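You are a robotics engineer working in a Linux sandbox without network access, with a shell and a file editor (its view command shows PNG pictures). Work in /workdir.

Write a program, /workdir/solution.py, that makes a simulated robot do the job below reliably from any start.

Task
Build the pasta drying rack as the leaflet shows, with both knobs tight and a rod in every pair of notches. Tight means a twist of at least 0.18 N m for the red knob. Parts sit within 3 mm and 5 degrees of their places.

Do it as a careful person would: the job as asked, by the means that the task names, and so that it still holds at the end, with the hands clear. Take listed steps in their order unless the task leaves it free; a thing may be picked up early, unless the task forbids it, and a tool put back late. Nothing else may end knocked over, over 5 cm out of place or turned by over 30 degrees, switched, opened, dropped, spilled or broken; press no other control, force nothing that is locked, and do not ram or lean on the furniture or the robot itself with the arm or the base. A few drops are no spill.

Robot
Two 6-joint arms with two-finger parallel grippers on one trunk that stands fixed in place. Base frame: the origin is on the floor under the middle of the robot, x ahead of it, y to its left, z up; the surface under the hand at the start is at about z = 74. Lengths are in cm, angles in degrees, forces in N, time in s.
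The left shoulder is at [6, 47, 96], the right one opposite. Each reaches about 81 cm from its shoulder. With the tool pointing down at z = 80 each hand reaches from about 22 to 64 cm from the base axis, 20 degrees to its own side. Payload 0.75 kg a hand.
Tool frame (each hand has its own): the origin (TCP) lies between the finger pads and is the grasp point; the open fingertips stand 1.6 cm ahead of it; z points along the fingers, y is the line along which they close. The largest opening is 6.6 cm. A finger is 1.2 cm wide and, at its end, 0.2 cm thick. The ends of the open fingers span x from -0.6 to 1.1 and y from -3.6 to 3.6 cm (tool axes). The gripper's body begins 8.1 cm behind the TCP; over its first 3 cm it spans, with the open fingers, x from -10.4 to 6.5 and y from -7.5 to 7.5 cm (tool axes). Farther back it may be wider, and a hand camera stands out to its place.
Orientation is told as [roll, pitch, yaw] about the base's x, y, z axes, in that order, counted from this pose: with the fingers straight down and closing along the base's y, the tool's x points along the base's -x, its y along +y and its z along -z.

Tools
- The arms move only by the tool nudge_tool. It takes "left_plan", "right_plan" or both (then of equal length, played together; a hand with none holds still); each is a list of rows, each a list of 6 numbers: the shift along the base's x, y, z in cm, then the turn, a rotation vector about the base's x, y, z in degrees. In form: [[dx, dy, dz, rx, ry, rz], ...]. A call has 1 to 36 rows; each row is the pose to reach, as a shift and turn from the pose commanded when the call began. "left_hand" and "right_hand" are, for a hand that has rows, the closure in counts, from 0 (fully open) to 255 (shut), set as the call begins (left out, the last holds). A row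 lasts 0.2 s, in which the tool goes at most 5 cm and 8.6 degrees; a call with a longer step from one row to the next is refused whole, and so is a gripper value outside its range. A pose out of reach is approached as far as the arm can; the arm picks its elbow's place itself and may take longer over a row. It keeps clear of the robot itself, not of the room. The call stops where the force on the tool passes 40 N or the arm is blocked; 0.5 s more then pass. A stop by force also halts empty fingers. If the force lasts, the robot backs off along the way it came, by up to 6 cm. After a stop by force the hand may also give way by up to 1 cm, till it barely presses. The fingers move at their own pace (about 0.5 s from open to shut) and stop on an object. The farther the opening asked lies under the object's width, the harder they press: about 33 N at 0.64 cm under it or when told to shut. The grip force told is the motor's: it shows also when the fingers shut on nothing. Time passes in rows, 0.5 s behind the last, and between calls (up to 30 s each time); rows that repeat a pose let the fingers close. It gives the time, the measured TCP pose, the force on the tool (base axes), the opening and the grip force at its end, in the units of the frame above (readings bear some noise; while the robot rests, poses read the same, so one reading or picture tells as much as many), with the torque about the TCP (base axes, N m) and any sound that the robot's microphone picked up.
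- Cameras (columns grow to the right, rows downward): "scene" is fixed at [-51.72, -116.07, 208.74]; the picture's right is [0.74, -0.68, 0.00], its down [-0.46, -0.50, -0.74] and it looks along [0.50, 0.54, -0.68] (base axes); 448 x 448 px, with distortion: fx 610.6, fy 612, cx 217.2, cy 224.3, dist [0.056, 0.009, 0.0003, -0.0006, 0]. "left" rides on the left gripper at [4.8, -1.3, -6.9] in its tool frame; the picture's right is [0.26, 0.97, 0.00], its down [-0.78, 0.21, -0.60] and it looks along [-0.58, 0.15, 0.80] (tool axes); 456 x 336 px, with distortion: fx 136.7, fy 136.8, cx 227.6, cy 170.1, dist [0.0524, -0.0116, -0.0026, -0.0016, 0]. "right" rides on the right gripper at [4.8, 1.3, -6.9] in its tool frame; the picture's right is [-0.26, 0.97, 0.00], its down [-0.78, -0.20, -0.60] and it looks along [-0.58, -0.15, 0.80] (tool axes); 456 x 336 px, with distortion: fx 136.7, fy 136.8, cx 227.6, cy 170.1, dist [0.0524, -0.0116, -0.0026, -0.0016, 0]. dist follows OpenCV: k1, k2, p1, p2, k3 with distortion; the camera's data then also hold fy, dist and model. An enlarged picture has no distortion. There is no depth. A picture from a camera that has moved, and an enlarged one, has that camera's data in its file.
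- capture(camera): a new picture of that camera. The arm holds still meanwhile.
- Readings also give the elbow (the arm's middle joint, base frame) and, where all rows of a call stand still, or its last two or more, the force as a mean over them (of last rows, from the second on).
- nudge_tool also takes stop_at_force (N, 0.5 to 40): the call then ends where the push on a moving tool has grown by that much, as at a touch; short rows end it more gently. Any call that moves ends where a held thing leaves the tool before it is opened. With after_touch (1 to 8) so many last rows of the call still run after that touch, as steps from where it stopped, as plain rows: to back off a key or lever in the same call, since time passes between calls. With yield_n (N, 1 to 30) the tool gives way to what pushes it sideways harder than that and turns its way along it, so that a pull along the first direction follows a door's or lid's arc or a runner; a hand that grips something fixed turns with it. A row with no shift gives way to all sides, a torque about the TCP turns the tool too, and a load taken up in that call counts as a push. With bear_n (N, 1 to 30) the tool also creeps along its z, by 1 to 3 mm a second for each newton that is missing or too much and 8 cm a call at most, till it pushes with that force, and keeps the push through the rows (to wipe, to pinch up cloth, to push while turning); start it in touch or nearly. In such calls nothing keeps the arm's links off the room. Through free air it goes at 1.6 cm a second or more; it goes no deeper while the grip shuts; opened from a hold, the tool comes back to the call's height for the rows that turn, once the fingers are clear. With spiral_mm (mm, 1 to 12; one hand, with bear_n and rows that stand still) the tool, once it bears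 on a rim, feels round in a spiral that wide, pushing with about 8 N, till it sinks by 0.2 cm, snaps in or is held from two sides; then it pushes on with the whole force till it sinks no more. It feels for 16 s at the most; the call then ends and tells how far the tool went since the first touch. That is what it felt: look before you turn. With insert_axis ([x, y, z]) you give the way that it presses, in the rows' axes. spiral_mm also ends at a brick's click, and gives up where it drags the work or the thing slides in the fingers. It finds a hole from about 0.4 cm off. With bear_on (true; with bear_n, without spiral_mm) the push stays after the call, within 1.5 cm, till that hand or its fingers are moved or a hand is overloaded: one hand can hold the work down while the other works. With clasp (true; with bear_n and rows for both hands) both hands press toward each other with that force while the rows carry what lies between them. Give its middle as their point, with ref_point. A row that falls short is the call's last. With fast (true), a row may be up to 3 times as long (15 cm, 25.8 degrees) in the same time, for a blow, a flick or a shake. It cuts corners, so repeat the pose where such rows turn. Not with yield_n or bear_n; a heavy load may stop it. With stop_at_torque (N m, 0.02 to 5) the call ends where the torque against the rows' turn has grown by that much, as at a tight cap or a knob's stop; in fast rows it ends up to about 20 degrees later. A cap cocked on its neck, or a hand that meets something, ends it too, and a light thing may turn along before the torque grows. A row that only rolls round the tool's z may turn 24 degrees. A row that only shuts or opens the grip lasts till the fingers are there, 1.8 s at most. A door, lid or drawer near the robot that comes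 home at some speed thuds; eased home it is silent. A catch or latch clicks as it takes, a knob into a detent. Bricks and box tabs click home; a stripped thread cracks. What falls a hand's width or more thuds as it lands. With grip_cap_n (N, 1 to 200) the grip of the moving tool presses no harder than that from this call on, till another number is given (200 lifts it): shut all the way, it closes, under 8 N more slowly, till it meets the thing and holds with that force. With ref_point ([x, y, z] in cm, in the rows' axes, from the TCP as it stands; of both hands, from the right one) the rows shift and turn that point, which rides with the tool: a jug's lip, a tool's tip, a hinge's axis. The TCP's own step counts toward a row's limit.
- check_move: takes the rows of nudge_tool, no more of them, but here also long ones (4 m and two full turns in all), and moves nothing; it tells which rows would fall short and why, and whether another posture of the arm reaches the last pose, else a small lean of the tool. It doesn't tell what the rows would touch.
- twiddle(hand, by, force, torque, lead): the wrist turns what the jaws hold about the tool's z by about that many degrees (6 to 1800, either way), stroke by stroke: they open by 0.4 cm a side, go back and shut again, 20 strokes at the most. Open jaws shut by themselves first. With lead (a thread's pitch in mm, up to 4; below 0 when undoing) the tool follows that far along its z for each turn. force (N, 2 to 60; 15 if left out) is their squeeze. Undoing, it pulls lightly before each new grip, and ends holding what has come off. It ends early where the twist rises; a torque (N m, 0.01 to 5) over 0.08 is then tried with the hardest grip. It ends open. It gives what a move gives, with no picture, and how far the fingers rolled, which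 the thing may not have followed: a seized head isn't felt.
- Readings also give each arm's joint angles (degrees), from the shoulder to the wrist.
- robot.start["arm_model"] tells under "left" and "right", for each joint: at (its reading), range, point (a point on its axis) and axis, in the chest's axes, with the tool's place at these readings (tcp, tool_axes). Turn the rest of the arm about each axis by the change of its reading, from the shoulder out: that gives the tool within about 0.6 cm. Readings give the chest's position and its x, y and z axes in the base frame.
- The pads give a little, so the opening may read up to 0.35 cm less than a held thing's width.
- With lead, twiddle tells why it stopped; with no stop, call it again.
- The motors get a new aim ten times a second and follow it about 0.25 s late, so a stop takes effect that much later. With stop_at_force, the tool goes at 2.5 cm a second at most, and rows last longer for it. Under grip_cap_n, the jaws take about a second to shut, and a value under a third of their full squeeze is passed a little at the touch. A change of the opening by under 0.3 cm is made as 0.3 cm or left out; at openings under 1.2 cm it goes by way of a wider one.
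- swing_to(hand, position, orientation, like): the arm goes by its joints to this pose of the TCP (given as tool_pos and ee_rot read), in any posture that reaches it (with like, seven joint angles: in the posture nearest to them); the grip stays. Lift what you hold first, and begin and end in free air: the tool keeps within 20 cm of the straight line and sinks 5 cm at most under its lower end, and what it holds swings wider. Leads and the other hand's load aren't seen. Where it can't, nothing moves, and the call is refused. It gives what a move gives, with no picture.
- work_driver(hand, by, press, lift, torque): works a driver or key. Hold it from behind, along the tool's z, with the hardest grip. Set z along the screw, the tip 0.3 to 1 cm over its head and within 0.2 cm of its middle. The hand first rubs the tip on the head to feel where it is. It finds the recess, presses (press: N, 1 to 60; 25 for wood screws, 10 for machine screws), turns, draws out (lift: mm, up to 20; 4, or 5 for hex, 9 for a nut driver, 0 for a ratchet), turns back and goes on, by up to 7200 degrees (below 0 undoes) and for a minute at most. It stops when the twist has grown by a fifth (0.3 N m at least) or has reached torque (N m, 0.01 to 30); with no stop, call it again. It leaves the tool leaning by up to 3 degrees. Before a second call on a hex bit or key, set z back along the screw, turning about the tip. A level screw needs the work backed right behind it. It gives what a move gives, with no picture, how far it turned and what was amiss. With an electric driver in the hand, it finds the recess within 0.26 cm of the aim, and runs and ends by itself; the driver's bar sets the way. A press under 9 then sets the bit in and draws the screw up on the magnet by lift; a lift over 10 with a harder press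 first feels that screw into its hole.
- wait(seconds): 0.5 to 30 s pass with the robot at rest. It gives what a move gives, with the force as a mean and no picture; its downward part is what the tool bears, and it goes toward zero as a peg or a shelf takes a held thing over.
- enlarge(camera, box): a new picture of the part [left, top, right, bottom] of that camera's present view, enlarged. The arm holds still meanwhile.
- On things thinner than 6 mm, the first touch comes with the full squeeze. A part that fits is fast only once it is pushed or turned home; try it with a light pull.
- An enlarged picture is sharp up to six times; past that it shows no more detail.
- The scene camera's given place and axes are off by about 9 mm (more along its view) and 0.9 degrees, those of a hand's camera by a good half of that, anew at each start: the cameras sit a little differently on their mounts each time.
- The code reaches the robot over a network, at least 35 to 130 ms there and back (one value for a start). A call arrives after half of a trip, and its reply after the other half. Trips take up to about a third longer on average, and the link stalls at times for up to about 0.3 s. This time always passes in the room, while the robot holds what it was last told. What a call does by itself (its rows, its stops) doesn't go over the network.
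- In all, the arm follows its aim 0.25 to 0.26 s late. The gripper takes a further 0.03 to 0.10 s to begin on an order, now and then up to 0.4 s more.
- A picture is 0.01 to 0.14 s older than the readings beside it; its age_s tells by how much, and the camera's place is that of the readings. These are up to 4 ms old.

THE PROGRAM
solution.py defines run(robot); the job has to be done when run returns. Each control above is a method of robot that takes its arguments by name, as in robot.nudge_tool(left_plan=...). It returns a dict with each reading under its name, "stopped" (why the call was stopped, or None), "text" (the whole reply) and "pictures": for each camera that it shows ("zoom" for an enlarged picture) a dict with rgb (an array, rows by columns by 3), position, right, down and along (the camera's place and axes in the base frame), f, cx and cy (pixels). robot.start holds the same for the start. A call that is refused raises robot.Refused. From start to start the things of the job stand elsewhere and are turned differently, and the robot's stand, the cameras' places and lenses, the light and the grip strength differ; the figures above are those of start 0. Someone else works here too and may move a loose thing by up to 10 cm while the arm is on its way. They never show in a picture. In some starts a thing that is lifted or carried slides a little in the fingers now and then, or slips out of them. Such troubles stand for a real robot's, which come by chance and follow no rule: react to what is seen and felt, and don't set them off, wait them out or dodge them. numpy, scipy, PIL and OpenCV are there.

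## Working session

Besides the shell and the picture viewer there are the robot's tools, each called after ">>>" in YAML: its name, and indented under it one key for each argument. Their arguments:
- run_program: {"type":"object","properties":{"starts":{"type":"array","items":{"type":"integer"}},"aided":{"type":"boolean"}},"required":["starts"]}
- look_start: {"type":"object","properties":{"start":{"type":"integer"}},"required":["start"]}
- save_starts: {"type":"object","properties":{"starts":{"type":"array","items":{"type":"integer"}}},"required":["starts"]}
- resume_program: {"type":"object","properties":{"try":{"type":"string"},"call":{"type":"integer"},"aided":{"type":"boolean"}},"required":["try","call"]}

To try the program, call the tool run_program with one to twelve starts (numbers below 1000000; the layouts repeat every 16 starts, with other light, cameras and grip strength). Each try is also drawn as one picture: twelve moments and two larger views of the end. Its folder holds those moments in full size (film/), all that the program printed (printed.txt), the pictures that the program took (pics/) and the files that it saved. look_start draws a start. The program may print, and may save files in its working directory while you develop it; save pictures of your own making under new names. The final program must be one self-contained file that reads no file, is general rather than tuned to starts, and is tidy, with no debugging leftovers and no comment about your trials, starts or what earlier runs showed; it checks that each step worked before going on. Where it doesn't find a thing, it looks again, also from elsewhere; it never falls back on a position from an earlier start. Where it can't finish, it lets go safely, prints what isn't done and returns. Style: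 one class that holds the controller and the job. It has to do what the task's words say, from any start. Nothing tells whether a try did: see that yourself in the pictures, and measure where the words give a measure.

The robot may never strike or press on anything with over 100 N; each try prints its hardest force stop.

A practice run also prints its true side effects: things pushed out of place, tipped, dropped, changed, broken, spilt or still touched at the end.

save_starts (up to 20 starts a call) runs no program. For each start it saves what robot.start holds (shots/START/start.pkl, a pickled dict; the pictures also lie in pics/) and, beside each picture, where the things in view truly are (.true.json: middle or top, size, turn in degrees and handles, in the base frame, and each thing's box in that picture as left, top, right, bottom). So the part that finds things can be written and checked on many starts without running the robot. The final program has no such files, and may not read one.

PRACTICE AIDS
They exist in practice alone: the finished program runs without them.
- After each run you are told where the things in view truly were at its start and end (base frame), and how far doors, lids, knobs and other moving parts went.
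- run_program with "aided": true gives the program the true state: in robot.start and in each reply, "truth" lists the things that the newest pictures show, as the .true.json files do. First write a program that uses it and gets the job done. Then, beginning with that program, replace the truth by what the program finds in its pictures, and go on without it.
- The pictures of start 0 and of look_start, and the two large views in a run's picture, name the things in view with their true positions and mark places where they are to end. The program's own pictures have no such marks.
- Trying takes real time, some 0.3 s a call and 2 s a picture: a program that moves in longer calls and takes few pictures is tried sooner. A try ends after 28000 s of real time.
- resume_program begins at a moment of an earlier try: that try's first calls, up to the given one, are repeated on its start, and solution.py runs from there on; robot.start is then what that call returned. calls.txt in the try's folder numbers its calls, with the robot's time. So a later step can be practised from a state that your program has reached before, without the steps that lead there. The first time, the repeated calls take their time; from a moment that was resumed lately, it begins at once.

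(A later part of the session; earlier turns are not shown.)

```bash
cd /workdir; cat src/i_grasp.py
```

```text
    # ------------------------------------------------------------------ grasping

    @staticmethod
    def part_grasps():
        """Ways to hold each kind of part, as tool poses in its frame. From `final` ones it can be fitted."""
        def ways(frames, stations, depth, width, play, cost=0.0, final=False, yaws=(0, 180), pitches=(-20, 0, 20)):
            return [(frame @ shift(x, 0, -depth) @ spin("z", yaw) @ spin("y", pitch) @ TOOL_DOWN @ shift(*-FINGERTIP),
                     width, width + play, cost + abs(pitch) / 40, final)
                    for frame in np.reshape(frames, (-1, 4, 4)) for x in stations for yaw in yaws for pitch in pitches]

        round_rod, round_post = SYMMETRY["rod"] @ spin("y", -90), SYMMETRY["upright"] @ spin("y", -90)
        round_bearer = shift(z=0.9) @ spin("x", (0, 180, 90, 270))
        round_knob = SYMMETRY["knob"] @ shift(z=1.1)
        knob_sides = spin("z", np.arange(0, 360, 30)) @ shift(z=1.0) @ spin("y", 90)
        halves, walls = spin("z", (0, 180)), (-10.2, -7.4, -4.6, 4.6, 7.4, 10.2)
        table = {
            "base": ways(halves @ shift(0, 5.45, 3.05), (0,), 0.42, 0.6, 2.2, pitches=(-10, 0, 10))
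            + ways(halves @ shift(13.3, 0, BASE_TOP) @ spin("z", 90), (0,), 0.9, 1.47, 1.6, 1, pitches=(-20, -10, 0, 10, 20)),
            "tray": ways(halves @ shift(0, -4.9, 1.8), (-3.8,), 1.15, 0.2, 2.4, 0, True, yaws=(0,))
            + ways(halves @ shift(0, 4.9, 1.8), (-3.8,), 1.15, 0.2, 2.4, 4, True, yaws=(0,))
            + ways(halves @ shift(8.9, 0, 1.8) @ spin("z", 90), (0,), 1.15, 0.2, 2.4, 5),
            "upright": ways(round_post, (3.7,), 0.7, 2.6, 2.0, 0, True, yaws=(0,), pitches=(21, 27))
            + ways(round_post, (4.3,), 0.7, 2.6, 2.0, 2, True, yaws=(0,), pitches=(15, 21))
            + ways(round_post, (2.5, 8.5, 14.5), 0.7, 2.6, 2.0, 1),
            "bearer": ways(halves @ round_bearer[0], (1,), 0.55, 2.6, 2.0, 0, True, yaws=(0,))
            + ways(halves @ round_bearer[0], (1,), 0.0, 2.6, 2.0, 1, True, yaws=(0,))
            + ways(round_bearer[:2], walls, 0.6, 2.6, 2.0, 2) + ways(round_bearer[2:], (-1.7, 1.7, *walls), 0.8, 1.8, 2.0, 2),
            "knob": ways(round_knob, (-FINGERTIP[0],), 0.6, 3.0, 2.0, 0, True, yaws=(0,), pitches=(0,))
            + ways(round_knob, (0,), 0.6, 3.0, 2.0, 1, yaws=(0,), pitches=(-20, 20))
            + ways(round_knob @ spin("x", 180), (0,), 0.3, 3.0, 2.0, 2, yaws=(0,)) + ways(knob_sides, (0,), 0.5, 3.0, 2.0, 2),
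            "rod": ways(round_rod, (-7.3,), 1.0, 1.0, 1.6, 0, True, yaws=(0,))
            + ways(round_rod, (-7.3,), 0.52, 1.0, 1.6, 2, True, yaws=(0,))
            + ways(round_rod, (-3.5, 0), 1.0, 1.0, 1.6, 1) + ways(round_rod, (-12.2,), 1.0, 1.0, 1.6, 1.5)
            + ways(round_rod, (-12.2, -3.5, 0), 0.52, 1.0, 1.6, 3)}
        names = ("poses", "width", "opening", "cost", "final")
        return {kind: SimpleNamespace(**dict(zip(names, map(np.array, zip(*rows))))) for kind, rows in table.items()}

    def reframe(self, part, change):
        """Describes a symmetric part by an equivalent pose."""
        matrix = np.eye(len(self.cov))
        matrix[part.slot, part.slot] = adjoint(invert(change))
        part.pose, self.cov = part.pose @ change, matrix @ self.cov @ matrix.T

    def level(self, part):
        """Turns the frame of a lying round part about its axis until its x points up."""
        up = self.where(part)[2]
        if part.kind in ("rod", "knob") and abs(up[2]) < 0.7:
            self.reframe(part, turn("z", np.arctan2(up[1], up[0])))

    def keep_above_table(self, part):
        """Takes in that a rod, whose distance is hard to see, lies no lower than on its beads."""
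        pose = self.where(part)
        if part.kind == "rod" and pose[2, 3] < TABLE_Z + BEAD_RADIUS:
            up = np.r_[pose[2, :3], 0, 0, 0]
            self.loosen(part, (0, 0, 0.1), 0)
            self.correct(part, None, shift(z=TABLE_Z + BEAD_RADIUS - pose[2, 3]) @ pose, np.outer(up, up) / 0.03 ** 2)

    def grip_poses(self, kind, pose):
        """The tool's poses for all grasps of a part. Close to the robot's platform they lean away from it."""
        poses = pose @ self.grasps[kind].poses
        near = ramp(poses[:, 0, 3], 27, 23) * ramp(poses[:, 2, 3], 84, 80) * (kind != "base")
        return poses @ shift(*FINGERTIP) @ spin("x", 15 * near * poses[:, 0, 1]) @ shift(*-FINGERTIP)

    def pickings(self, arm, kind, pose, obstacles):
        """What each grasp costs for taking a part from where it lies; inf if it can't be done. Setbacks vary the choice."""
        grasps = self.grasps[kind]
        poses, cost = self.grip_poses(kind, pose), np.full(len(grasps.cost), np.inf)
        index = np.flatnonzero(poses[:, 2, 2] < -0.4)
        poses = poses[index]
        cost[index] = self.rate(arm, [poses @ shift(z=-APPROACH), poses, shift(z=5) @ poses], grasps.opening[index], obstacles)[1]
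        cost[index] += 6 * (1 + poses[:, 2, 2]) + max(self.stalls - 1, 0) * self.random.uniform(0, 2, len(index))
        return cost + grasps.cost

    def placings(self, arm, kind, target, holds, obstacles, slack=0.0):
        """For each hold: cost, approach joints and symmetry of the best way to put a part at a target."""
        poses = (target @ SYMMETRY[kind] @ holds[:, None]).reshape(-1, 4, 4)
        cost, joints = np.full(len(poses), np.inf), np.zeros((len(poses), 6))
        index = np.flatnonzero(poses[:, 2, 2] < -0.15)
        poses = poses[index]
        stages, cost[index] = self.rate(arm, [shift(z=4) @ poses, poses, poses @ shift(z=-APPROACH)],
                                        self.grasps[kind].width.max() + RELEASE, obstacles, slack=slack)
        cost[index] += 3 * (1 + poses[:, 2, 2]) + 0.3 * np.abs(stages[0, :, 5])
        joints[index] = stages[0]
        best = cost.reshape(len(holds), -1).argmin(1)
        flat = best + len(SYMMETRY[kind]) * np.arange(len(holds))
        return cost[flat], joints[flat], SYMMETRY[kind][best]

    def meeting(self, giver, kind, hold, wanted):
        """Plans a handover to a grasp of finite `wanted` cost: the giver's joints and the grasp, or None."""
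        taker, grasps = self.other(giver), self.grasps[kind]
        ours, theirs = [self.hand_spheres(arm, grasps.opening.max()) for arm in (giver, taker)]
        index = self.random.permutation(np.flatnonzero(np.isfinite(wanted)))[:150]
        holds = invert(hold) @ grasps.poses[index]
        room = np.min([np.linalg.norm(carry(shift(z=a) @ holds @ shift(z=-b), theirs[:, :3])[:, :, None] - ours[:, :3], axis=-1)
                       - theirs[:, 3:] - ours[:, 3] for a, b in ((0, 0), (3, 0), (0, 3), (0, 6))], (0, 2, 3))
        price = wanted[index] + 4 * np.exp(-room.clip(0))
        keep = [i for i in np.argsort(price) if room[i] > 0.35][:40]
        if not keep:
            return None
        side = np.sign(SHOULDER[giver.name][1])
        x, y, z, yaw, lean, roll = self.random.uniform((26, -8, 90, -10, 0, -180), (42, 20, 108, 120, 100, 180), (900, 6)).T
        poses = upright_tool(x, side * y, z, -side * yaw, lean) @ spin("z", roll)
        joints, cost = self.postures(giver, [poses, poses @ shift(z=-APPROACH)])
        cost += 0.4 * np.abs(joints[0, :, 5]) + (z - 90) / 20
        best = np.argsort(cost)[:200]
        goals = (poses[best, None] @ holds[keep]).reshape(-1, 4, 4)
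        answers, extra = self.postures(taker, [goals @ shift(z=-APPROACH), goals])
        total = (cost[best, None] + price[keep]).ravel() + extra + 0.4 * np.abs(answers[0, :, 5])
        obstacles = self.obstacles()
        for choice in np.argsort(total)[:min(150, np.isfinite(total).sum())]:
            give, take = joints[:, best[choice // len(keep)]], answers[:, choice]
            centre = self.forward(giver.name, give[0]) @ invert(hold)
            ends = carry(centre, np.linspace(*HULLS[kind][:2], 12))
            (a, a_radii), (b, b_radii) = self.body(giver, give[0], 3, False), self.body(taker, take[1], 3, False)
            apart = np.linalg.norm(a[:, None] - b, axis=-1) - a_radii[:, None] - b_radii
            free = [self.clearance(arm, q, 3, obstacles, False, False)[0].min() for arm, q in ((giver, give), (taker, take))]
            free += [self.room(ends, obstacles).min() - 3, apart[-10:].min(), apart[:, -10:].min()]
            if min(free) > 2.5:
                return give[0], index[keep[choice % len(keep)]]
        return None

    def close_on(self, arm, part, index):
        """Goes to a part, finds it anew and shuts the fingers on it by one of its grasps."""
        grasps = self.grasps[part.kind]
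        goal = self.grip_poses(part.kind, self.where(part))[index]
        self.travel(arm, self.postures(arm, [goal[None] @ shift(z=-APPROACH), goal[None]])[0][0, 0], grasps.opening[index])
        for back in (APPROACH, 2.5 + (grasps.width[index] > 1.5)):
            self.settle(arm, goal @ shift(z=-back), tolerance=(0.3, 0.3, 0.8), degrees=2, tries=2)
            if not self.track(self.photograph(arm), part, (0.1, 0.1, 0.03 if part.kind == "rod" else 0.002), (0.03, 0.03, 0.5)):
                self.mislay(part, "is not where it was")
            self.keep_above_table(part)
            goal = self.grip_poses(part.kind, self.where(part))[index]
        if self.glide(arm, goal, 0.4, stop_at_force=TOUCH) and gap(goal, self.where(arm))[2] < 0.55:
            self.settle(arm, goal, tolerance=(0.3, 0.3, 0.15), degrees=2, tries=1)
        if np.linalg.norm(gap(self.where(arm), goal)[:3]) < 0.8:
            self.set_fingers(arm, 0)
        if not -0.5 < arm.opening - grasps.width[index] < 0.35:
            self.set_fingers(arm, grasps.opening[index])
            self.glide(arm, goal @ shift(z=-APPROACH))
            self.mislay(part, "could not be gripped")

    def mislay(self, part, reason):
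        """Gives up on a part's pose; a part in a hand is measured there instead."""
        if part.parent not in self.arms:
            part.lost = True
        raise RuntimeError(f"{part.name} {reason}")

    def take_up(self, arm, part, index):
        """Notes that a part now rides in a hand, centred between the fingers."""
        hold, nominal = self.relation(arm, part)[0], self.grasps[part.kind].poses[index]
        miss = to_twist(invert(nominal) @ hold) * (1, 0, 1, 0, 1, 0)
        self.put(part, arm, invert(nominal @ to_pose(miss)), (0.25, 0.06, 0.25), ASKEW[part.kind])
        arm.load, arm.grasp, arm.stance, part.fallen = part, index, self.stance(part.kind, invert(nominal)), False

    def stance(self, kind, pose):
        """The middle and the long axis of a part at a pose."""
        shape = self.shapes[kind]
        return carry(pose, (shape.low + shape.high)[None] / 2)[0], pose[:3, 0 if kind in ("tray", "bearer") else 2]

    def holds_well(self, arm):
        """Whether the load still sits in the fingers about as it was to be gripped."""
        (middle, axis), (distance, degrees) = self.stance(arm.load.kind, arm.load.pose), FITTING[arm.load.kind].slide
        return np.linalg.norm(middle - arm.stance[0]) < distance and abs(axis @ arm.stance[1]) > np.cos(np.radians(degrees))

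    def look_at_load(self, arm, view):
        """Measures the load in the fingers, where it may have slid a little. Tells whether it showed."""
        degrees = np.multiply(ASKEW[arm.load.kind], (0.1, 0.23, 0.08))
        return self.track(view, arm.load, (0.05, 0.006, 0.05), degrees, self.where(arm))

    def in_hand(self, arm):
        """Measures the load in the fingers, however it may have slid, and returns the picture."""
        part, view = arm.load, self.photograph(arm)
        if not self.look_at_load(arm, view):
            x, pitch = np.mgrid[-1.5:2:1.5, -60:61:10].reshape(2, -1)
            pose, spread = part.pose, ((0.4, 0.1, 0.4), np.add(ASKEW[part.kind], (0.3, 1, 0.5)))
            if not self.recognise(part, shift(x, 0, 0.8) @ spin("y", pitch) @ shift(z=-0.8) @ pose, [view], *spread, arm):
                self.put(part, arm, pose, *spread)
                raise RuntimeError(f"{part.name} does not show in the {arm.name} hand")
        return view

    def pick(self, arm, part, index):
        if arm.load:
            self.lay_aside(arm, self.where(self.base))
        self.withdraw(self.other(arm))
        self.close_on(arm, part, index)
        self.take_up(arm, part, index)
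        self.raise_by(arm, 6)
        self.in_hand(arm)

    def hand_over(self, giver, joints, index):
        part, taker = giver.load, self.other(giver)
        self.withdraw(taker)
        self.travel(giver, joints)
        self.in_hand(giver)
        self.close_on(taker, part, index)
        self.take_up(taker, part, index)
        self.release(giver, 2.0)
        self.withdraw(giver)
        self.in_hand(taker)

    def release(self, arm, play=RELEASE):
        """Opens the fingers a little and draws them back."""
        arm.load = None
        self.set_fingers(arm, arm.opening + play)
        self.glide(arm, self.where(arm) @ shift(z=-APPROACH))

    # ------------------------------------------------------------------ bringing parts to where they are needed

    def parking_place(self, arm, part, hold, site):
        """Where an arm can lay a part so that the right hand can take it later: its pose and the joints, or None."""
        _, half_length, half_width, lying = LYING[part.kind]
        others = [p for p in self.parts if not p.lost and p is not part and p.parent not in self.arms]
        taken = self.covered(others, 0) | self.reserved | ~self.table | (self.to_rest == 0) | (self.to_leaflet < 3)
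        room = self.distances(taken)
        x, y, yaw = np.mgrid[22:73:1.5, -85:10:1.5, 0:360:15 if half_length > 2 else 360].reshape(3, -1)
        spots = shift(x, y, TABLE_Z) @ spin("z", yaw)
        spots = spots[self.lookup(room, spots[:, :3, 3]) > 2 + half_width]
        footprint = np.array([(a, b, 0) for a in np.linspace(-1, 1, 11) for b in (-1, 0, 1)]) * (half_length, half_width, 0)
        free = self.lookup(room, carry(spots, footprint))
        spots, free = spots[free.min(1) > 2.4], free[free.min(1) > 2.4]
        flat = lying[0] @ SYMMETRY[part.kind]
        poses = spots @ flat[np.argmin((flat @ hold)[:, 2, 2])]
        if not len(poses):
            return None
        cost = self.postures(arm, [poses @ hold])[1] + 0.4 * free.mean(1) + 30 * np.exp(-free.min(1))
        cost += np.abs(np.linalg.norm((spots[:, :3, 3] - SHOULDER["right"])[:, :2], axis=1) - 40) / 10
        order = list(PART_COUNTS)
        later = [(p.kind, self.where(p)) for p in others if order.index(p.kind) >= order.index(part.kind)]
        later += self.rack_obstacles(site, part.kind)
        for _ in range(40):
            choice = cost.argmin()
            if not np.isfinite(cost[choice]):
                break
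            pose = poses[choice]
            price, joints, symmetry = self.placings(arm, part.kind, pose, hold[None], self.obstacles(part))
            if price[0] < 7 and self.pickings(self.right, part.kind, pose, later)[self.grasps[part.kind].final].min() < 6:
                return pose @ symmetry[0], joints[0]
            cost[np.linalg.norm((poses - pose) * (10, 10, 10, 1), axis=(1, 2)) < 4.5] = np.inf
        return None

    def lay_down(self, arm, pose, joints):
        part = arm.load
        self.withdraw(self.other(arm))
        self.travel(arm, joints)
        self.look_at_load(arm, self.photograph(arm))
        self.glide(arm, shift(z=0.8) @ pose @ invert(part.pose), 0.4)
        self.glide(arm, shift(z=-0.1) @ pose @ invert(part.pose), 0.3, free=False)
        self.put(part, None, advance(pose, gap(pose, self.where(part)) * (1, 1, 0, 0, 0, 1)), (0.3, 0.3, 0.01), (0.03, 0.03, 2))
        self.release(arm, 2.0)
        if not self.track(self.photograph(arm), part, (0.05, 0.05, 0.05 * (part.kind == "rod")), (0, 0, 0.3)):
            part.fallen = True
            self.mislay(part, "is not where it was laid")

    def lay_aside(self, arm, site):
        place = self.parking_place(arm, arm.load, invert(arm.load.pose), site)
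        if not place:
            raise RuntimeError(f"there is no room to lay {arm.load.name} aside")
        self.lay_down(arm, *place)

    def fetch(self, part, wanted, site):
        """Gets a part into the right hand by a grasp of finite `wanted` cost, regrasping if need be."""
        grasps = self.grasps[part.kind]
        for _ in range(7):
            holder = part.parent if part.parent in self.arms else None
            if holder is self.right and np.isfinite(wanted[holder.grasp]) and self.holds_well(holder):
                return
            if holder is None:
                self.pick(*self.best_pick(part, wanted))
                continue
            plan = holder is self.left and self.meeting(holder, part.kind, invert(part.pose), wanted)
            place = not plan and part.kind != "rod" and self.parking_place(holder, part, invert(part.pose), site)
            if place:
                self.lay_down(holder, *place)
                continue
            for _ in range(0 if plan else 8):
                plan = self.meeting(holder, part.kind, invert(part.pose), grasps.cost + 6 * self.random.random(len(wanted)))
                if plan and (holder is self.left or self.meeting(self.left, part.kind, grasps.poses[plan[1]], wanted)):
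                    break
            if not plan:
                break
            self.hand_over(holder, *plan)
        raise RuntimeError(f"{part.name} could not be brought into the right hand")

    def best_pick(self, part, wanted):
        """The arm, part and grasp with which to start fetching a part."""
        self.level(part)
        pose, obstacles = self.where(part), self.obstacles(part)
        right, left = [np.minimum(self.pickings(arm, part.kind, pose, self.walled(obstacles)),
                                  self.pickings(arm, part.kind, pose, obstacles) + 6) for arm in self.arms]
        if np.isfinite(right + wanted).any():
            return self.right, part, np.argmin(right + wanted)
        if part.kind == "rod" or not np.isfinite(right).any():
            for index in np.argsort(left)[:min(12, np.isfinite(left).sum())]:
                if self.meeting(self.left, part.kind, self.grasps[part.kind].poses[index], wanted):
                    return self.left, part, index
        if not np.isfinite([right, left]).any():
            self.shove(part)
        return (self.right, part, right.argmin()) if np.isfinite(right).any() else (self.left, part, left.argmin())

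    def shoves(self, part):
        """Yields ways to push a part to where it can be gripped: cost, arm, joints, and the tool's first and last pose."""
        pose, others = self.where(part), self.obstacles(part)
        (middle, axis), (low, high, rounding) = self.stance(part.kind, pose), HULLS[part.kind]
        outline = carry(pose, np.stack(np.meshgrid(*np.linspace(low, high, 9).T), -1).reshape(-1, 3))
        leeway = min(self.room(outline * (1, 1, 0) + (0, 0, middle[2]), others).min(), rounding + 0.5) - 0.4
        flips, leans = np.mgrid[0:181:180, -40:41:20].reshape(2, -1)
        for yaw in np.degrees(np.arctan2(axis[1], axis[0])) + np.arange(0, 360, 30 if part.kind == "knob" else 90):
            way = spin("z", yaw)[:3, 0]
            behind = middle - np.arange(0, 20, 0.2)[:, None] * way
            start = behind[np.argmax(self.to_hull(part.kind, pose, behind) > 2.2)] - (0, 0, 0.3)
            tools = upright_tool(*start, yaw + flips, leans) @ shift(*-FINGERTIP)
            for length in range(2, 21, 2):
                points = outline * (1, 1, 0) + (0, 0, middle[2]) + length * way
                if self.room(points, others).min() < leeway or not self.lookup(self.grown(self.table, -2), points).all():
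                    break
                spare = shift(*(length - 2) * way) @ pose
                if any(np.isfinite(self.pickings(arm, part.kind, spare, others)).any() for arm in self.arms):
                    ends = shift(*(length + 1.2) * way) @ tools
                    for arm in self.arms:
                        joints, cost = self.rate(arm, [tools @ shift(z=-APPROACH), tools, ends], FORK, self.obstacles(), slack=0.4)
                        cost += self.rate(arm, [(tools + ends) / 2, ends], FORK, others, slack=0.9)[1] + np.abs(leans) / 20
                        best = cost.argmin()
                        yield cost[best] + length / 2, arm, joints[0, best], tools[best], ends[best]
                    break

    def shove(self, part):
        """Pushes a hemmed-in part free, with the fingers as a fork. It has to be looked for after that."""
        plans = [plan for plan in self.shoves(part) if np.isfinite(plan[0])]
        if not plans:
            self.mislay(part, "is out of reach")
        _, arm, joints, start, end = min(plans, key=lambda plan: plan[0] + self.stalls * self.random.random())
        if arm.load:
            self.lay_aside(arm, self.where(self.base))
        self.withdraw(self.other(arm))
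        self.travel(arm, joints, FORK)
        self.settle(arm, start @ shift(z=-3), tolerance=(0.2, 0.2, 0.4), degrees=2, tries=3)
        if self.glide(arm, start, 0.4, stop_at_force=TOUCH):
            self.glide(arm, end, 0.25, free=False, stop_at_force=TOUCH)
        back = gap(end, start)
        self.glide(arm, advance(self.where(arm), back / np.linalg.norm(back)) @ shift(z=-APPROACH))
        self.mislay(part, "had to be pushed free")
```

```bash
cd /workdir; cat src/j_site.py; cat dev/dbg.py; cat dev/lg.sh dev/res.sh dev/views.py; ls runs | tail -20
```

```text
    # ------------------------------------------------------------------ the rack's site

    def rack_seats(self):
        """The places of the parts on the base, in the leaflet's order, and the seats that each rests on."""
        def seat(kind, pose, *on):
            return SimpleNamespace(kind=kind, pose=pose, on=on or [ground], part=None, done=False, aim_off=np.zeros(3))

        ground, top = SimpleNamespace(pose=np.eye(4), part=self.base), BASE_TOP + POST_LENGTH
        uprights = [seat("upright", shift(x, 0, BASE_TOP)) for x in (SOCKET_X, -SOCKET_X)]
        bearers = [seat("bearer", post.pose @ shift(z=POST_LENGTH) @ spin("z", 90), post) for post in uprights]
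        knobs = [seat("knob", bearer.pose @ shift(z=BEARER_TOP), bearer) for bearer in bearers]
        rods = [seat("rod", shift(0, side * y, top + NOTCH_FLOOR + ROD_RADIUS) @ spin("y", 90), *bearers)
                for y in NOTCHES[::-1] for side in (1, -1)]  # side by side in turn, or their weight would tilt the uprights
        return [seat("tray", shift(z=BASE_TOP)), *uprights, *bearers, *knobs, *rods]

    def rack_obstacles(self, site, kind):
        """The base at a site, and what stands on it by the time that a kind is fetched."""
        order = list(PART_COUNTS)
        return self.walled([("base", site)] + [(seat.kind, site @ seat.pose) for seat in self.seats
                                               if order.index(seat.kind) <= order.index(kind) and seat.kind != "rod"])

    def wanted(self, seat, target, obstacles):
        """What each grasp costs for fitting a part at a seat; inf if it won't do."""
        grasps = self.grasps[seat.kind]
        cost = np.full(len(grasps.cost), np.inf)
        cost[grasps.final] = self.placings(self.right, seat.kind, target, grasps.poses[grasps.final], obstacles)[0]
        return cost + grasps.cost

    def site_cost(self, site):
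        """How awkward it is for the right arm to build the rack with the base at a site."""
        hulls = [("base", site)] + [(seat.kind, site @ seat.pose) for seat in self.seats]
        return sum(self.wanted(seat, hulls[i + 1][1], hulls[:min(i + 1, 8)]).min()
                   for i, seat in enumerate(self.seats) if not seat.done and (seat.kind != "rod" or abs(seat.pose[1, 3]) > 11))

    @staticmethod
    def between(start, sites, shares):
        """Poses on the table at shares of the way from a start to one or more sites."""
        shares = np.reshape(shares, (-1,) + (1,) * (sites.ndim - 2))
        x, y = [start[i, 3] + shares * (sites[..., i, 3] - start[i, 3]) for i in (0, 1)]
        angle = np.arctan2(sites[..., :2, 0] @ start[:2, 1], sites[..., :2, 0] @ start[:2, 0])
        return shift(x, y, TABLE_Z) @ turn("z", np.arctan2(start[1, 0], start[0, 0]) + shares * angle)

    def in_the_way(self, sites):
        """The loose parts, and for each of them the sites that the base can't slide to past it."""
        rim = np.array([(x, y, 1) for x in np.linspace(-14, 14, 13) for y in np.linspace(-6.5, 6.5, 6)])
        points = carry(self.between(self.where(self.base), sites, np.linspace(0, 1, 9)), rim)
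        loose = [part for part in self.parts[1:] if not part.lost and not part.seat and part.parent not in self.arms]
        gaps = [self.to_hull(part.kind, self.where(part), points) for part in loose]
        gaps = np.array(gaps + [self.lookup(layer, points) for layer in (self.to_rest, self.to_leaflet, self.distances(~self.table))]).min(-1)
        blocked = (gaps.min(1) < np.minimum(gaps[:, 0] - 0.4, 2)) | (gaps[:, -1] < 2.5)
        return loose, blocked[:-3], blocked[-3:].any(0)

    def to_park(self, site):
        """The parts that lie in the base's way, or that could not be taken once the rack stands at a site."""
        loose, blocked, _ = self.in_the_way(site[None])
        return [part for part, blocks in zip(loose, blocked[:, 0]) if blocks or part.kind != "rod" and not np.isfinite(
            self.pickings(self.right, part.kind, self.where(part), self.rack_obstacles(site, part.kind))).any()]

    def choose_site(self):
        """A place for the base where the right hand can stand straight over both studs."""
        start = self.where(self.base)
        x, y, angle = np.mgrid[26:54:2, -56:0:2, -60:61:12].reshape(3, -1)
        sites = shift(x, y, TABLE_Z) @ turn("z", np.arctan2(start[1, 0], start[0, 0]) + np.radians(angle))
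        sockets = carry(sites, np.array([(SOCKET_X, 0, 0), (-SOCKET_X, 0, 0)]))
        distance = np.linalg.norm((sockets - SHOULDER["right"])[..., :2], axis=-1)
        keep = (distance.max(1) < 51.5) & (distance.min(1) > 28)
        sites, effort = sites[keep], (np.hypot(x - start[0, 3], y - start[1, 3]) / 8 + np.abs(angle) / 25)[keep]
        loose, blocked, barred = self.in_the_way(sites)
        rough = effort + np.array([2.5 + 10 * (part.kind == "rod") for part in loose]) @ blocked + 1000 * barred
        for _ in range(12):
            choices = []
            while len(choices) < 5 and rough.min() < 1000:
                site, cost = sites[rough.argmin()], rough.min() - 2.5 * blocked[:, rough.argmin()].sum()
                rough[np.linalg.norm((sites - site) * (10, 10, 10, 1), axis=(1, 2)) < 3.2] = 1000
                choices.append((cost + self.site_cost(site) + 2.5 * len(self.to_park(site)), site))
            for cost, site in sorted(choices, key=lambda choice: choice[0]):
                if cost < np.inf and self.can_clear(site):
                    return site
        raise RuntimeError("there is no room for the rack within reach")

    def can_clear(self, site):
        """Reserves the base's way to a site, and tries out in thought whether all parts in it can be laid aside."""
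        self.reserved = self.under([("base", pose) for pose in self.between(self.where(self.base), site, np.linspace(0, 1, 9))], 0.5)
        parts = self.to_park(site)
        poses = [part.pose for part in parts]
        try:
            for part in parts:
                arm, index = self.parking_grasp(part)
                place = self.parking_place(arm, part, self.grasps[part.kind].poses[index], site)
                if not place:
                    return False
                part.pose = place[0]
            return True
        finally:
            for part, pose in zip(parts, poses):
                part.pose = pose

    def parking_grasp(self, part):
        costs = np.array([self.pickings(arm, part.kind, self.where(part), self.obstacles(part)) for arm in self.arms])
        hand, index = np.unravel_index(np.argmin(costs + [[0], [20]]), costs.shape)
        return self.arms[hand], index

    def park(self, part, site):
        arm, index = self.parking_grasp(part)
        if self.pickings(arm, part.kind, self.where(part), self.obstacles(part))[index] == np.inf:
            self.shove(part)
        self.pick(arm, part, index)
        self.lay_aside(arm, site)

    def slide_base(self, site):
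        """Pinches a rail or a socket's wall and slides the base toward a site, as far as one grasp allows."""
        base, start, obstacles = self.base, self.where(self.base), self.obstacles(self.base)
        for share in (1, 0.7, 0.4):
            way = self.between(start, site, np.linspace(0, share, 4))
            costs = np.array([np.max([self.pickings(arm, "base", pose, obstacles) for pose in way], 0) for arm in self.arms])
            if np.isfinite(costs).any():
                break
        else:
            raise RuntimeError("the base is out of reach")
        hand, index = np.unravel_index(costs.argmin(), costs.shape)
        arm = self.arms[hand]
        self.withdraw(self.other(arm))
        self.close_on(arm, base, index)
        level, way = self.where(arm), gap(start, way[-1])
        count = int(max(np.linalg.norm(way[:2]) / 4, abs(way[5]) / 0.18)) + 1

        def flat(pose, step):
            return advance(pose, step * (1, 1, 0, 0, 0, 1))

        for goal in self.between(start, site, share * np.r_[np.linspace(0, 1, count + 1)[1:], 1]):
            before = flat(level, gap(level, self.where(arm)))
            self.glide(arm, flat(base.pose, gap(base.pose, goal)) @ invert(base.pose) @ before, 0.35, free=False)
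            base.pose = flat(level, gap(level, self.where(arm))) @ invert(before) @ base.pose
            self.loosen(base, (0.2, 0.2, 0.02), (0.1, 0.1, 5), shift(*before[:3, 3]))
            if arm.opening < 0.25 or not self.measure(self.photograph(arm), base):
                break
        self.glide(arm, self.where(arm), free=False)
        self.release(arm)
        self.put(base, None, self.between(base.pose, base.pose, 0)[0], (0.8, 0.8, 0.01), (0.03, 0.03, 3))
        if not self.measure(self.look_over(self.middle(base), 20, arms=[arm]), base):
            self.mislay(base, "is not where it was slid")

    def prepare_site(self):
        """Step 1: clears a site in the right arm's reach and slides the base there."""
        for _ in range(4):
            here = self.where(self.base)
            if self.site_cost(here) < SITE_LIMIT and not self.to_park(here):
                self.reserved = self.covered([self.base], 0.5)
                return
            for arm in self.arms:
                if arm.load:
                    self.lay_aside(arm, here)
            site = here if self.site_cost(here) < SITE_LIMIT and self.can_clear(here) else self.choose_site()
            for part in self.to_park(site):
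                self.park(part, site)
            if site is not here:
                self.slide_base(site)
        raise RuntimeError("the base could not be brought within reach")
import os; os.environ['OMP_NUM_THREADS']=os.environ['OPENBLAS_NUM_THREADS']='1'
import sys; sys.path[:0]=['/workdir','/workdir/dev']
from rack import *
import pickle,time,traceback
np.set_printoptions(linewidth=220,suppress=True,precision=2)
cv2.setNumThreads(1)
def tw(t): return np.r_[t[:3],np.degrees(t[3:])]
class Dbg(RackBuilder):
    last=None; n=0; t=0; npic=0; logf=None; cur=None; truth=None
    def log(s,*a):
        if s.logf is None: s.logf=open('log.txt','a')
        print(f'[{s.n} {s.t:.0f}s]',*a,file=s.logf,flush=True)
    def call(s,tool,**k):
        s.n+=1; r=super().call(tool,**k); s.last=r if 'time' in r else s.last
        if 'time' in r: s.t=r['time']
        if r.get('truth'): s.truth=r['truth']
        extra=[l for l in r['text'].split('\n') if not l.startswith(('left_','right_','chest','time','right joints','left joints','stops so'))] if tool!='enlarge' else []
        if extra: s.log('REPLY',tool,extra)
        return r
    def flush(s):
        if s.cur is not None: cv2.imwrite(f'v{s.cur.id:03d}.jpg',s.cur.canvas[...,::-1],[1,88]); s.cur=None
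    def photograph(s,arm,points=None):
        s.flush(); v=super().photograph(arm,points); s.npic+=1; v.id=s.npic; v.canvas=np.clip(255*(v.image/255)**0.8,0,255).astype(np.uint8); s.cur=v
        with open('views.pkl','ab') as fh: pickle.dump((v.id,v.arm.name,v.image.round().astype(np.uint8),v.green,v.focal,v.centre,v.joints,s.cov.astype(np.float32),[(x.pose,x.parent and x.parent.name,x.lost,getattr(x,'bias',None),getattr(x,'opening',None)) for x in s.things]),fh)
        cv2.putText(v.canvas,f'{v.id} c{s.n}',(3,12),0,0.45,(255,255,0)); return v
    def accept(s,view,thing,f):
        before=s.relation(thing,view.arm.camera,view)[0]; ok=super().accept(view,thing,f)
        if f is not None:
            s.log('  v',view.id,thing.name,'OK' if ok else 'BAD',f'q={f.quality:.2f}/{f.weakest:.2f} n={f.count}','d',tw(to_twist(invert(before)@f.pose)))
            for q,w in zip(s.project(view,carry(f.pose,f.edges.points)),f.weight): cv2.circle(view.canvas,(int(q[0]*8),int(q[1]*8)),6,(0,255,255) if w>0.4 else (255,0,0),-1,cv2.LINE_AA,3)
            if view is not s.cur: s.flush(); s.cur=view
        return ok
    def drive(s,arm,path,*a,**k):
        t=s.t; ok=super().drive(arm,path,*a,**k)
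        s.log(' drive',arm.name,len(path),f'{s.t-t:.1f}s','' if ok else 'FAILED','at',s.where(arm)[:3,3],'miss',tw(gap(s.where(arm),s.forward(arm.name,path[-1]))),'q',np.degrees(path[-1]-arm.joints-arm.bias),'F',s.last[arm.name+'_wrist_force'],'o',arm.opening)
        return ok
    def play(s,arm,aims,**k):
        a0=arm.aim; ok=super().play(arm,aims,**k)
        if not ok: s.log('PLAYFAIL from',np.degrees(a0),'at',np.degrees(arm.joints),'to',np.degrees(aims[-1]))
        return ok
    def start_thread(s,seat):
        ok=super().start_thread(seat); s.log('THREAD',ok,tw(gap(s.target(seat),s.where(s.right.load)))); return ok
    def roll(s,arm,*a,**k):
        ok=super().roll(arm,*a,**k); s.log(' rolled',ok,round(np.degrees(arm.joints[5])),'twist',round(arm.twist,2),'o',arm.opening,'z',round(s.where(arm)[2,3],2)); return ok
    def regrip(s,seat):
        h=super().regrip(seat); s.log(' regrip',round(h,2)); return h
    def lower_into(s,seat):
        ok=super().lower_into(seat); d=(s.target(seat)-s.where(s.right.camera))[:2,3]; d/=np.linalg.norm(d)
        e=(carry(s.where(s.right.load),np.array([FITTING[seat.kind].tip]))-carry(s.target(seat),np.array([FITTING[seat.kind].tip])))[0]
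        s.log('LOWERED',seat.kind,ok,tw(gap(s.target(seat),s.where(s.right.load))),'radial',np.array([e[:2]@d,e[1]*d[0]-e[0]*d[1]])); return ok
    def settle(s,arm,goal,point=FINGERTIP,*a,**k):
        ok=super().settle(arm,goal,point,*a,**k); s.log(' settled',ok,tw(gap(s.where(arm)@shift(*point),goal@shift(*point)))); return ok
    def push(s,arm,point,force):
        super().push(arm,point,force); s.log(' pushed',force,s.where(arm)[:3,3],s.last[arm.name+'_wrist_force'])
    def fill(s,seat):
        s.log('FILL',seat.kind); super().fill(seat); s.log('FILLED',seat.part.name,f'{s.misfit(seat):.2f}',tw(gap(s.target(seat),s.where(seat.part)))); s.dump(f'f{sum(x.part is not None for x in s.seats):02d}.pkl')
    def close_on(s,arm,part,index):
        s.log('GRASP',arm.name,part.name,index); super().close_on(arm,part,index); s.log(' gripped',arm.opening)
    def lay_down(s,arm,pose,j):
        s.log('LAY',arm.name,arm.load.name,pose[:3,3]); super().lay_down(arm,pose,j)
    def slide_base(s,site):
        s.log('SLIDE',tw(to_twist(site))); super().slide_base(site); s.log('SLID',tw(gap(site,s.where(s.base))))
    def prepare_site(s):
        super().prepare_site(); s.dump('f00.pkl')
    def attempt(s,*steps):
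        try:
            for st in steps: st()
            return True
        except (RuntimeError,ValueError,s.robot.Refused) as e:
            s.log('SETBACK',repr(e),[f.name for f in traceback.extract_tb(e.__traceback__) if 'rack' in f.filename]); s.dump(f'set{s.n}.pkl'); s.nset=getattr(s,'nset',0)+1
            if s.nset<5: print(s.n,e)
            return False
    def inspect(s):
        s.log('INSPECT'); super().inspect()
        for x in s.seats:
            if x.part: s.log(' seat',x.part.name,f'{s.misfit(x):.2f}','own',tw(gap(s.target(x),s.where(x.part)))[:3],'base',tw(to_twist(invert(s.where(s.base)@x.pose)@s.where(x.part))))
        s.log('INSPECTED',sum(x.done for x in s.seats),'lost',[p.name for p in s.parts if p.lost])
    def wring(s,f):
        t=super().wring(f); s.log('WRUNG',round(t,2),'friction',round(f,2),'grip',s.last['right_grip_force']); return t
    def take_stock(s,views):
        first=s.table is None; super().take_stock(views); s.report(); s.dump('stock.pkl' if first else f'stock{s.n}.pkl')
    def rating(s,part,views):
        r=super().rating(part,views)
        if r>0.25: s.log('  rating',part.name,round(r,2),s.middle(part))
        return r
    def report(s):
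        for a in s.arms: s.log(a.name,'bias',np.degrees(a.bias),'sd',np.degrees(np.sqrt(np.diag(s.cov)[a.slot])),'cam',a.camera.pose[:3,3])
        for p in s.parts:
            W=s.where(p); ax=W[:3,2 if p.kind in('rod','upright') else 0]
            s.log(p.name,'LOST' if p.lost else '',s.middle(p),round(np.degrees(np.arctan2(ax[1],ax[0])),1),'on',p.parent and p.parent.name)
    def dump(s,name,**extra):
        d={k:v for k,v in s.__dict__.items() if k not in('robot','logf','cur','shapes','grasps','last','lastfit')}; d['extra']=extra
        pickle.dump(d,open(name,'wb')); s.log('DUMP',name,'call',s.n)
    @classmethod
    def load(c,name,robot=None):
        s=c.__new__(c); s.__dict__.update(pickle.load(open(name,'rb'))); s.robot=robot; s.shapes=s.part_shapes(); s.grasps=s.part_grasps()
        if not hasattr(s,'seats'): s.base=s.parts[0]; s.seats=s.rack_seats(); s.reserved=np.zeros(MAP_X.shape,bool)
        old=s.seats; s.seats=s.rack_seats()
        for a,c in zip(old,s.seats):
            c.part=a.part; c.done=getattr(a,'done',a.part is not None)
            if a.part: a.part.seat=c
        for p in s.parts: p.shape=s.shapes[p.kind]; p.fallen=getattr(p,'fallen',False); p.spot=getattr(p,'spot',None)
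        s.stalls=getattr(s,'stalls',0)
        for a in s.arms: a.gripping=getattr(a,'gripping',False); a.usual_green=getattr(a,'usual_green',a.green)
        if robot: s.last=robot.start; s.note(robot.start)
        return s
    def scene_shot(s,name,p,half=37):
        if not hasattr(s,'scam'): s.scam={k:v for k,v in s.call('capture',camera='scene')['pictures']['scene'].items() if k!='rgb'}
        c=s.scam; d=p-np.array(c['position']); z=d@c['along']; u=c['cx']+c['f']*(d@c['right'])/z; v=c['cy']+c['f']*(d@c['down'])/z
        im=s.call('enlarge',camera='scene',box=[int(u-half),int(v-half),int(u+half),int(v+half)])['pictures']['zoom']['rgb']; cv2.imwrite(f's_{name}.png',im[...,::-1])
    def st(s,t,seat,part): s.log(t,tw(gap(s.target(seat),s.where(part))),'F',s.last['right_wrist_force'],'M',s.last['right_moment'],'q6',round(np.degrees(s.right.joints[5]),1),'o',s.right.opening)
#!/bin/bash
# lg.sh run_start [from-regex] [to-regex]: compact log
sed -n "/${2:-DUMP}/,/${3:-ZZZZ}/p" /workdir/runs/$1/log.txt | grep -v 'out of sight' | sed 's/  */ /g; s/ q \[[^]]*\]//; s/\[ /[/g; s/ \]/]/g' | cut -c1-${W:-150}
#!/bin/bash
# res.sh RUN pkl [steps]: solution.py that resumes from a dump
cat > /workdir/solution.py <<EOT
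import sys; sys.path.insert(0,'/workdir/dev')
from dbg import *
def run(robot):
    b=Dbg.load('/workdir/runs/$1/$2',robot)
    try: b.carry_on(${3:-[b.assemble]})
    except Exception: b.log(traceback.format_exc()); print('EXC')
    b.flush()
EOT
grep "DUMP $2" /workdir/runs/$1/log.txt
from dbg import *
def load_views(d):
    out={}
    with open(f'/workdir/runs/{d}/views.pkl','rb') as f:
        while True:
            try: v=pickle.load(f); out[v[0]]=v
            except EOFError: return out
def restore(b,rec):
    id,arm,image,green,focal,centre,joints,cov,states=rec
    by={t.name:t for t in b.things}
    for t,(pose,parent,lost,bias,opening) in zip(b.things,states):
        t.pose=pose; t.parent=by.get(parent); t.lost=lost
        if t.kind=='arm': t.bias=bias; t.opening=opening; t.shape=b.finger_shape(opening); t.joints=joints[t.name]
    for a in b.arms: a.load=next((p for p in b.parts if p.parent is a),None)
    b.cov=cov.astype(float)
    v=SimpleNamespace(arm=by[arm],image=image.astype(np.float32),green=green,focal=focal,centre=centre,joints=joints,size=np.array(image.shape[1::-1]),id=id,canvas=np.clip(255*(image/255)**0.8,0,255).astype(np.uint8))
    return v
def rectify(b,v,frame,xr,zr,ppc=100,step=0.5):
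    X,Z=np.meshgrid(np.arange(*xr,1/ppc),np.arange(zr[1],zr[0],-1/ppc))
    P=np.stack([X,0*X,Z],-1)
    px=b.project(v,carry(invert(b.where(v.arm.camera,v))@frame,P)).astype(np.float32)
    im=cv2.remap(v.canvas,px,None,cv2.INTER_CUBIC)
    for x in np.arange(np.ceil(xr[0]/step)*step,xr[1],step):
        c=int((x-xr[0])*ppc); im[::4,c]=(0,255,255); cv2.putText(im,f'{x:g}',(c+1,10),0,0.33,(255,255,0))
    for z in np.arange(np.ceil(zr[0]/step)*step,zr[1],step):
        r=min(int((zr[1]-z)*ppc),len(im)-1); im[r,::4]=(0,255,255); cv2.putText(im,f'{z:g}',(0,r-1),0,0.33,(255,255,0))
    return im[...,::-1]
037_start40
038_start41
038_start42
038_start43
038_start44
038_start45
038_start46
039_start44
040_start47
040_start48
040_start49
040_start50
040_start51
040_start52
040_start53
040_start54
040_start55
040_start56
040_start57
040_start58
```

```bash
cd /workdir; for s in 47 49 50 55; do echo == $s; W=200 dev/lg.sh 040_start$s 'FILL tray' 'FILL upright' | grep -v 'drive' | grep -v rating | tail -32; done
```

```text
== 47
[110 136s] rod 3 [43.52 13.37 75.52] 8.0 on None
[110 136s] rod 4 [43.03 16.53 75.64] 8.0 on None
[110 136s] rod 5 [42.65 19.71 75.59] 8.1 on None
[110 136s] rod 6 [42.21 22.89 75.59] 8.1 on None
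[110 136s] rod 7 [41.31 29.24 75.58] 8.1 on None
[110 136s] rod 8 [41.75 26.06 75.57] 8.1 on None
[110 136s] DUMP stock110.pkl call 110
[110 136s] DUMP f00.pkl call 110
[110 136s] FILL tray
[111 142s] GRASP right tray 1 1
[113 145s] settled True [0.01 0.08 0.34 -0.5 0.22 0.27]
[114 145s] v 43 tray 1 OK q=0.87/0.53 n=339 d [0.16 0.06 -0.21 -0.21 -0.23 -0.19]
[115 147s] settled True [-0.13 -0.14 0.05 -0.15 0.13 -0.09]
[116 147s] v 44 tray 1 OK q=0.85/0.52 n=303 d [0.07 0.02 -0.09 -0.1 -0.06 0.18]
[117 149s] settled True [0.01 -0.06 0.05 0.04 0.05 -0.08]
[118 150s] gripped 0.24
[120 151s] v 45 tray 1 OK q=0.75/0.44 n=188 d [-0.09 0.06 -0.21 -0.31 0.88 0.73]
[123 156s] v 46 tray 1 OK q=0.74/0.50 n=180 d [0.02 -0.01 -0.01 -0.24 -0.1 -0.22]
[123 156s] v 46 base 1 OK q=0.86/0.50 n=60 d [-0. 0.01 0.02 0.03 0.04 0.12]
[124 158s] settled True [0.04 -0.1 -0.11 -0. 0.23 -0.14]
[125 158s] v 47 tray 1 OK q=0.68/0.48 n=196 d [-0.01 0.02 -0.04 0.16 -0.13 -0.11]
[125 158s] v 47 base 1 OK q=0.85/0.50 n=74 d [0.02 0.01 0.03 0.03 0.05 0.09]
[127 160s] settled True [-0.05 0.08 -0.06 -0.2 -0.06 0.02]
[130 163s] pushed 1.0 [37.83 -15.94 78.67] [-0.3, -3.0, 8.2]
[132 165s] pushed 2 [37.82 -15.94 78.68] [0.2, -2.0, 6.5]
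[132 165s] LOWERED tray True [0.06 -0. -0.14 0.22 -0.01 0.05] radial [0.05 0.02]
[135 168s] v 48 base 1 OK q=0.87/0.54 n=136 d [0.01 0.01 0.03 0.05 0.04 0.03]
[135 168s] v 48 tray 1 OK q=0.83/0.42 n=274 d [0.04 -0.03 -0. 0.03 -0.15 -0.41]
[135 168s] v 48 tray 1 OK q=0.83/0.43 n=243 d [0.01 -0.02 -0.13 -0.24 -0.32 0.02]
[135 168s] FILLED tray 1 0.13 [-0.04 -0.06 -0.06 -0.21 -0.15 -0.4]
[135 168s] DUMP f01.pkl call 135
[135 168s] FILL upright
== 49
[92 113s] FILL tray
[92 113s] GRASP right tray 1 1
[93 116s] settled True [-0.23 0.16 -0.2 0.04 -0.07 -0.15]
[94 116s] v 35 tray 1 OK q=0.83/0.56 n=316 d [0.11 0.02 -0.12 -0.16 0.16 0.26]
[95 118s] settled True [0.21 -0.25 0.23 -0.02 -0.26 0.13]
[96 118s] v 36 tray 1 OK q=0.73/0.50 n=180 d [0.04 0.04 -0. -0. 0. 0.25]
[97 119s] settled True [-0.1 0.05 -0. -0.01 0.09 0.15]
[98 120s] gripped 0.23
[100 122s] v 37 tray 1 OK q=0.87/0.50 n=46 d [0.01 -0.04 0.05 -0.31 -0.1 -0.12]
[103 125s] v 38 tray 1 OK q=0.84/0.50 n=46 d [0.01 -0.01 0.02 -0.06 -0.13 -0.11]
[103 125s] v 38 base 1 OK q=0.87/0.50 n=37 d [-0. 0.01 -0. 0. -0. -0.01]
[104 127s] settled True [0. 0.04 -0.07 0.03 0.01 -0.19]
[105 127s] v 39 tray 1 OK q=0.83/0.50 n=46 d [0. -0.01 0.01 -0.03 -0.04 -0.01]
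[105 127s] v 39 base 1 OK q=0.86/0.35 n=67 d [-0. 0.01 0.01 -0.04 0.02 0.06]
[106 128s] settled True [0.08 0.05 -0.03 0.16 -0.3 0.17]
[109 131s] pushed 1.0 [46.44 -24.93 78.96] [-3.4, -1.1, 12.2]
[109 131s] LOWERED tray False [0.06 0.02 0.35 0.18 -0.19 0.12] radial [-0.01 -0.06]
[112 133s] v 40 tray 1 OK q=0.82/0.50 n=16 d [-0.01 -0.01 0.01 -0.02 0.1 0.05]
[112 133s] v 40 base 1 OK q=0.87/0.50 n=36 d [0. 0. -0. 0. -0. -0.01]
[114 135s] settled True [0.03 -0.04 0.01 -0.3 0.02 -0.14]
[115 135s] v 41 tray 1 OK q=0.84/0.50 n=46 d [-0.01 -0. -0. -0. 0.12 0.05]
[115 135s] v 41 base 1 OK q=0.87/0.50 n=69 d [0.1 0.01 0.01 -0.03 0.01 0.11]
[117 137s] settled True [-0.05 -0.1 -0.02 -0.39 -0.09 0.02]
[120 140s] pushed 2 [46.21 -24.87 78.62] [-0.1, -0.2, 9.2]
[120 140s] LOWERED tray True [-0.14 0. 0.01 0.13 -0.47 -0.06] radial [0.06 0.12]
[123 142s] v 42 base 1 OK q=0.68/0.14 n=129 d [-0.04 0.01 0.04 0.12 0.08 -0.1]
[123 142s] v 42 tray 1 OK q=0.73/0.36 n=238 d [-0.12 0.19 0.22 0.45 0.38 0.1]
[123 142s] v 42 tray 1 OK q=0.79/0.27 n=199 d [-0.04 0.01 0.09 0.28 0.26 0.12]
[123 142s] FILLED tray 1 0.29 [-0.2 -0.1 0.12 -0.45 0.42 0.19]
[123 142s] DUMP f01.pkl call 123
[123 142s] FILL upright
== 50
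[105 125s] FILL tray
[105 125s] GRASP right tray 1 4
[106 128s] settled True [-0.18 0.07 -0.17 0.03 0.33 0.12]
[107 128s] v 41 tray 1 OK q=0.85/0.55 n=352 d [-0.09 -0.06 -0.28 0.54 0.15 -0.08]
[108 130s] settled True [0.2 -0.1 0.13 -0.21 -0.46 -0.11]
[109 130s] v 42 tray 1 OK q=0.75/0.50 n=305 d [-0.13 -0.09 -0.18 0.32 -0.08 0.2]
[110 132s] settled True [-0.06 -0.02 -0.03 -0.02 0.3 -0.05]
[111 133s] gripped 0.24
[113 134s] v 43 tray 1 OK q=0.73/0.50 n=146 d [0.03 0.05 -0.07 0.77 0.1 0.02]
[116 138s] v 44 tray 1 OK q=0.80/0.48 n=145 d [-0. 0.01 -0.01 -0.05 0.3 -0.]
[116 138s] v 44 base 1 OK q=0.87/0.50 n=63 d [0.07 0.02 -0.01 0.01 -0.03 -0.]
[117 139s] settled True [0.05 0.13 -0.17 0.04 -0.07 -0.01]
[118 139s] v 45 tray 1 OK q=0.83/0.52 n=144 d [0.01 -0.01 -0. 0.13 -0.33 -0.06]
[118 139s] v 45 base 1 OK q=0.87/0.50 n=93 d [0.03 0.05 0.01 -0.03 0.02 0.06]
[119 140s] settled True [0.06 0.02 0.05 -0.19 0.19 0.02]
[122 143s] pushed 2 [55.77 -51.77 78.72] [-8.6, 0.4, 4.9]
[122 143s] LOWERED tray True [0.05 0.08 -0.06 -0.23 -0.11 0.6] radial [0.07 -0.06]
[125 146s] v 46 base 1 OK q=0.72/0.27 n=140 d [-0.03 -0.04 -0. -0.05 0.04 -0.]
[125 146s] v 46 tray 1 OK q=0.66/0.26 n=257 d [0.08 0.06 0.14 0.29 0.11 0.91]
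[125 146s] v 46 tray 1 OK q=0.72/0.51 n=233 d [-0.01 -0.01 0.12 0.18 -0.16 0.05]
[125 146s] FILLED tray 1 0.25 [-0.03 0.09 0.16 0.15 0.23 0.93]
[125 146s] DUMP f01.pkl call 125
[125 146s] FILL upright
== 55
[911 1282s] seat bearer 1 0.10 own [0.01 0.03 0.05] base [0.04 -0.1 0.09 0.26 0.1 -0.64]
[911 1282s] seat knob 1 0.13 own [-0.05 0.04 -0.1] base [0. -0.19 -0.07 1.24 0.04 17.07]
[911 1282s] seat knob 2 0.13 own [0.01 -0.07 -0.11] base [0.04 -0.04 -0.02 0.89 0.71 -10.49]
[911 1282s] seat rod 7 0.28 own [-0. -0.23 -0.06] base [-0.03 0.02 -0.11 0.57 -0.44 0.28]
[911 1282s] seat rod 3 0.21 own [-0.06 -0.12 -0.05] base [-0.03 0.07 -0.01 0.47 -0.39 0.3]
[911 1282s] seat rod 8 0.13 own [-0.02 0.03 0.1] base [-0.17 0.02 0.13 0.07 0.15 0.3]
[911 1282s] seat rod 5 0.36 own [-0.04 0.22 0.13] base [-0.18 0.03 0.25 0.45 0.94 0.32]
[911 1282s] seat rod 2 0.18 own [-0.08 -0.04 -0.08] base [0.02 0.08 0.05 0.25 -0.28 0.31]
[911 1282s] seat rod 4 0.18 own [-0.06 0.15 0.04] base [-0.09 0.05 0.2 0.15 0.39 0.31]
[911 1282s] INSPECTED 12 lost ['tray 1']
[911 1282s] right bias [-2.28 -0.31 0.45 3.63 2.13 -1.44] sd [0.18 0.09 0.12 0.06 0.08 0.08] cam [4.6 1.38 -7.02]
[911 1282s] left bias [-0.92 -0.19 0.78 0.14 -3.18 -3.32] sd [0.13 0.16 0.2 0.11 0.17 0.17] cam [5.02 -1.71 -8.14]
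[911 1282s] base 1 [47.88 -27.91 75.52] 94.6 on None
[911 1282s] tray 1 LOST [47.68 -27.8 77.61] 94.9 on None
[911 1282s] upright 1 [46.96 -16.34 85.45] 109.9 on base 1
[911 1282s] upright 2 [48.78 -39.33 85.43] 143.4 on base 1
[911 1282s] bearer 1 [48.76 -39.26 94.59] -176.0 on upright 2
[911 1282s] bearer 2 [46.98 -16.31 94.54] -175.9 on upright 1
[911 1282s] knob 1 [46.93 -16.23 96.43] -158.3 on bearer 2
[911 1282s] knob 2 [48.75 -39.31 96.48] 174.2 on bearer 1
[911 1282s] rod 1 [56.62 -26.87 95.31] 94.0 on None
[911 1282s] rod 2 [44.61 -28.12 94.98] 94.4 on bearer 2
[911 1282s] rod 3 [39.04 -28.63 95.03] 94.2 on bearer 2
[911 1282s] rod 4 [51.01 -27.45 95.09] 94.5 on bearer 2
[911 1282s] rod 5 [53.82 -27.17 95.18] 94.2 on bearer 2
[911 1282s] rod 6 [59.31 -26.54 95.35] 93.6 on None
[911 1282s] rod 7 [36.31 -28.95 95.02] 94.1 on bearer 2
[911 1282s] rod 8 [41.87 -28.26 95.17] 94.6 on bearer 2
[911 1282s] DUMP stock911.pkl call 911
[911 1282s] FILL tray
[911 1282s] SETBACK RuntimeError('no loose tray is in sight') ['assemble', 'fill']
[911 1282s] DUMP set911.pkl call 911
```

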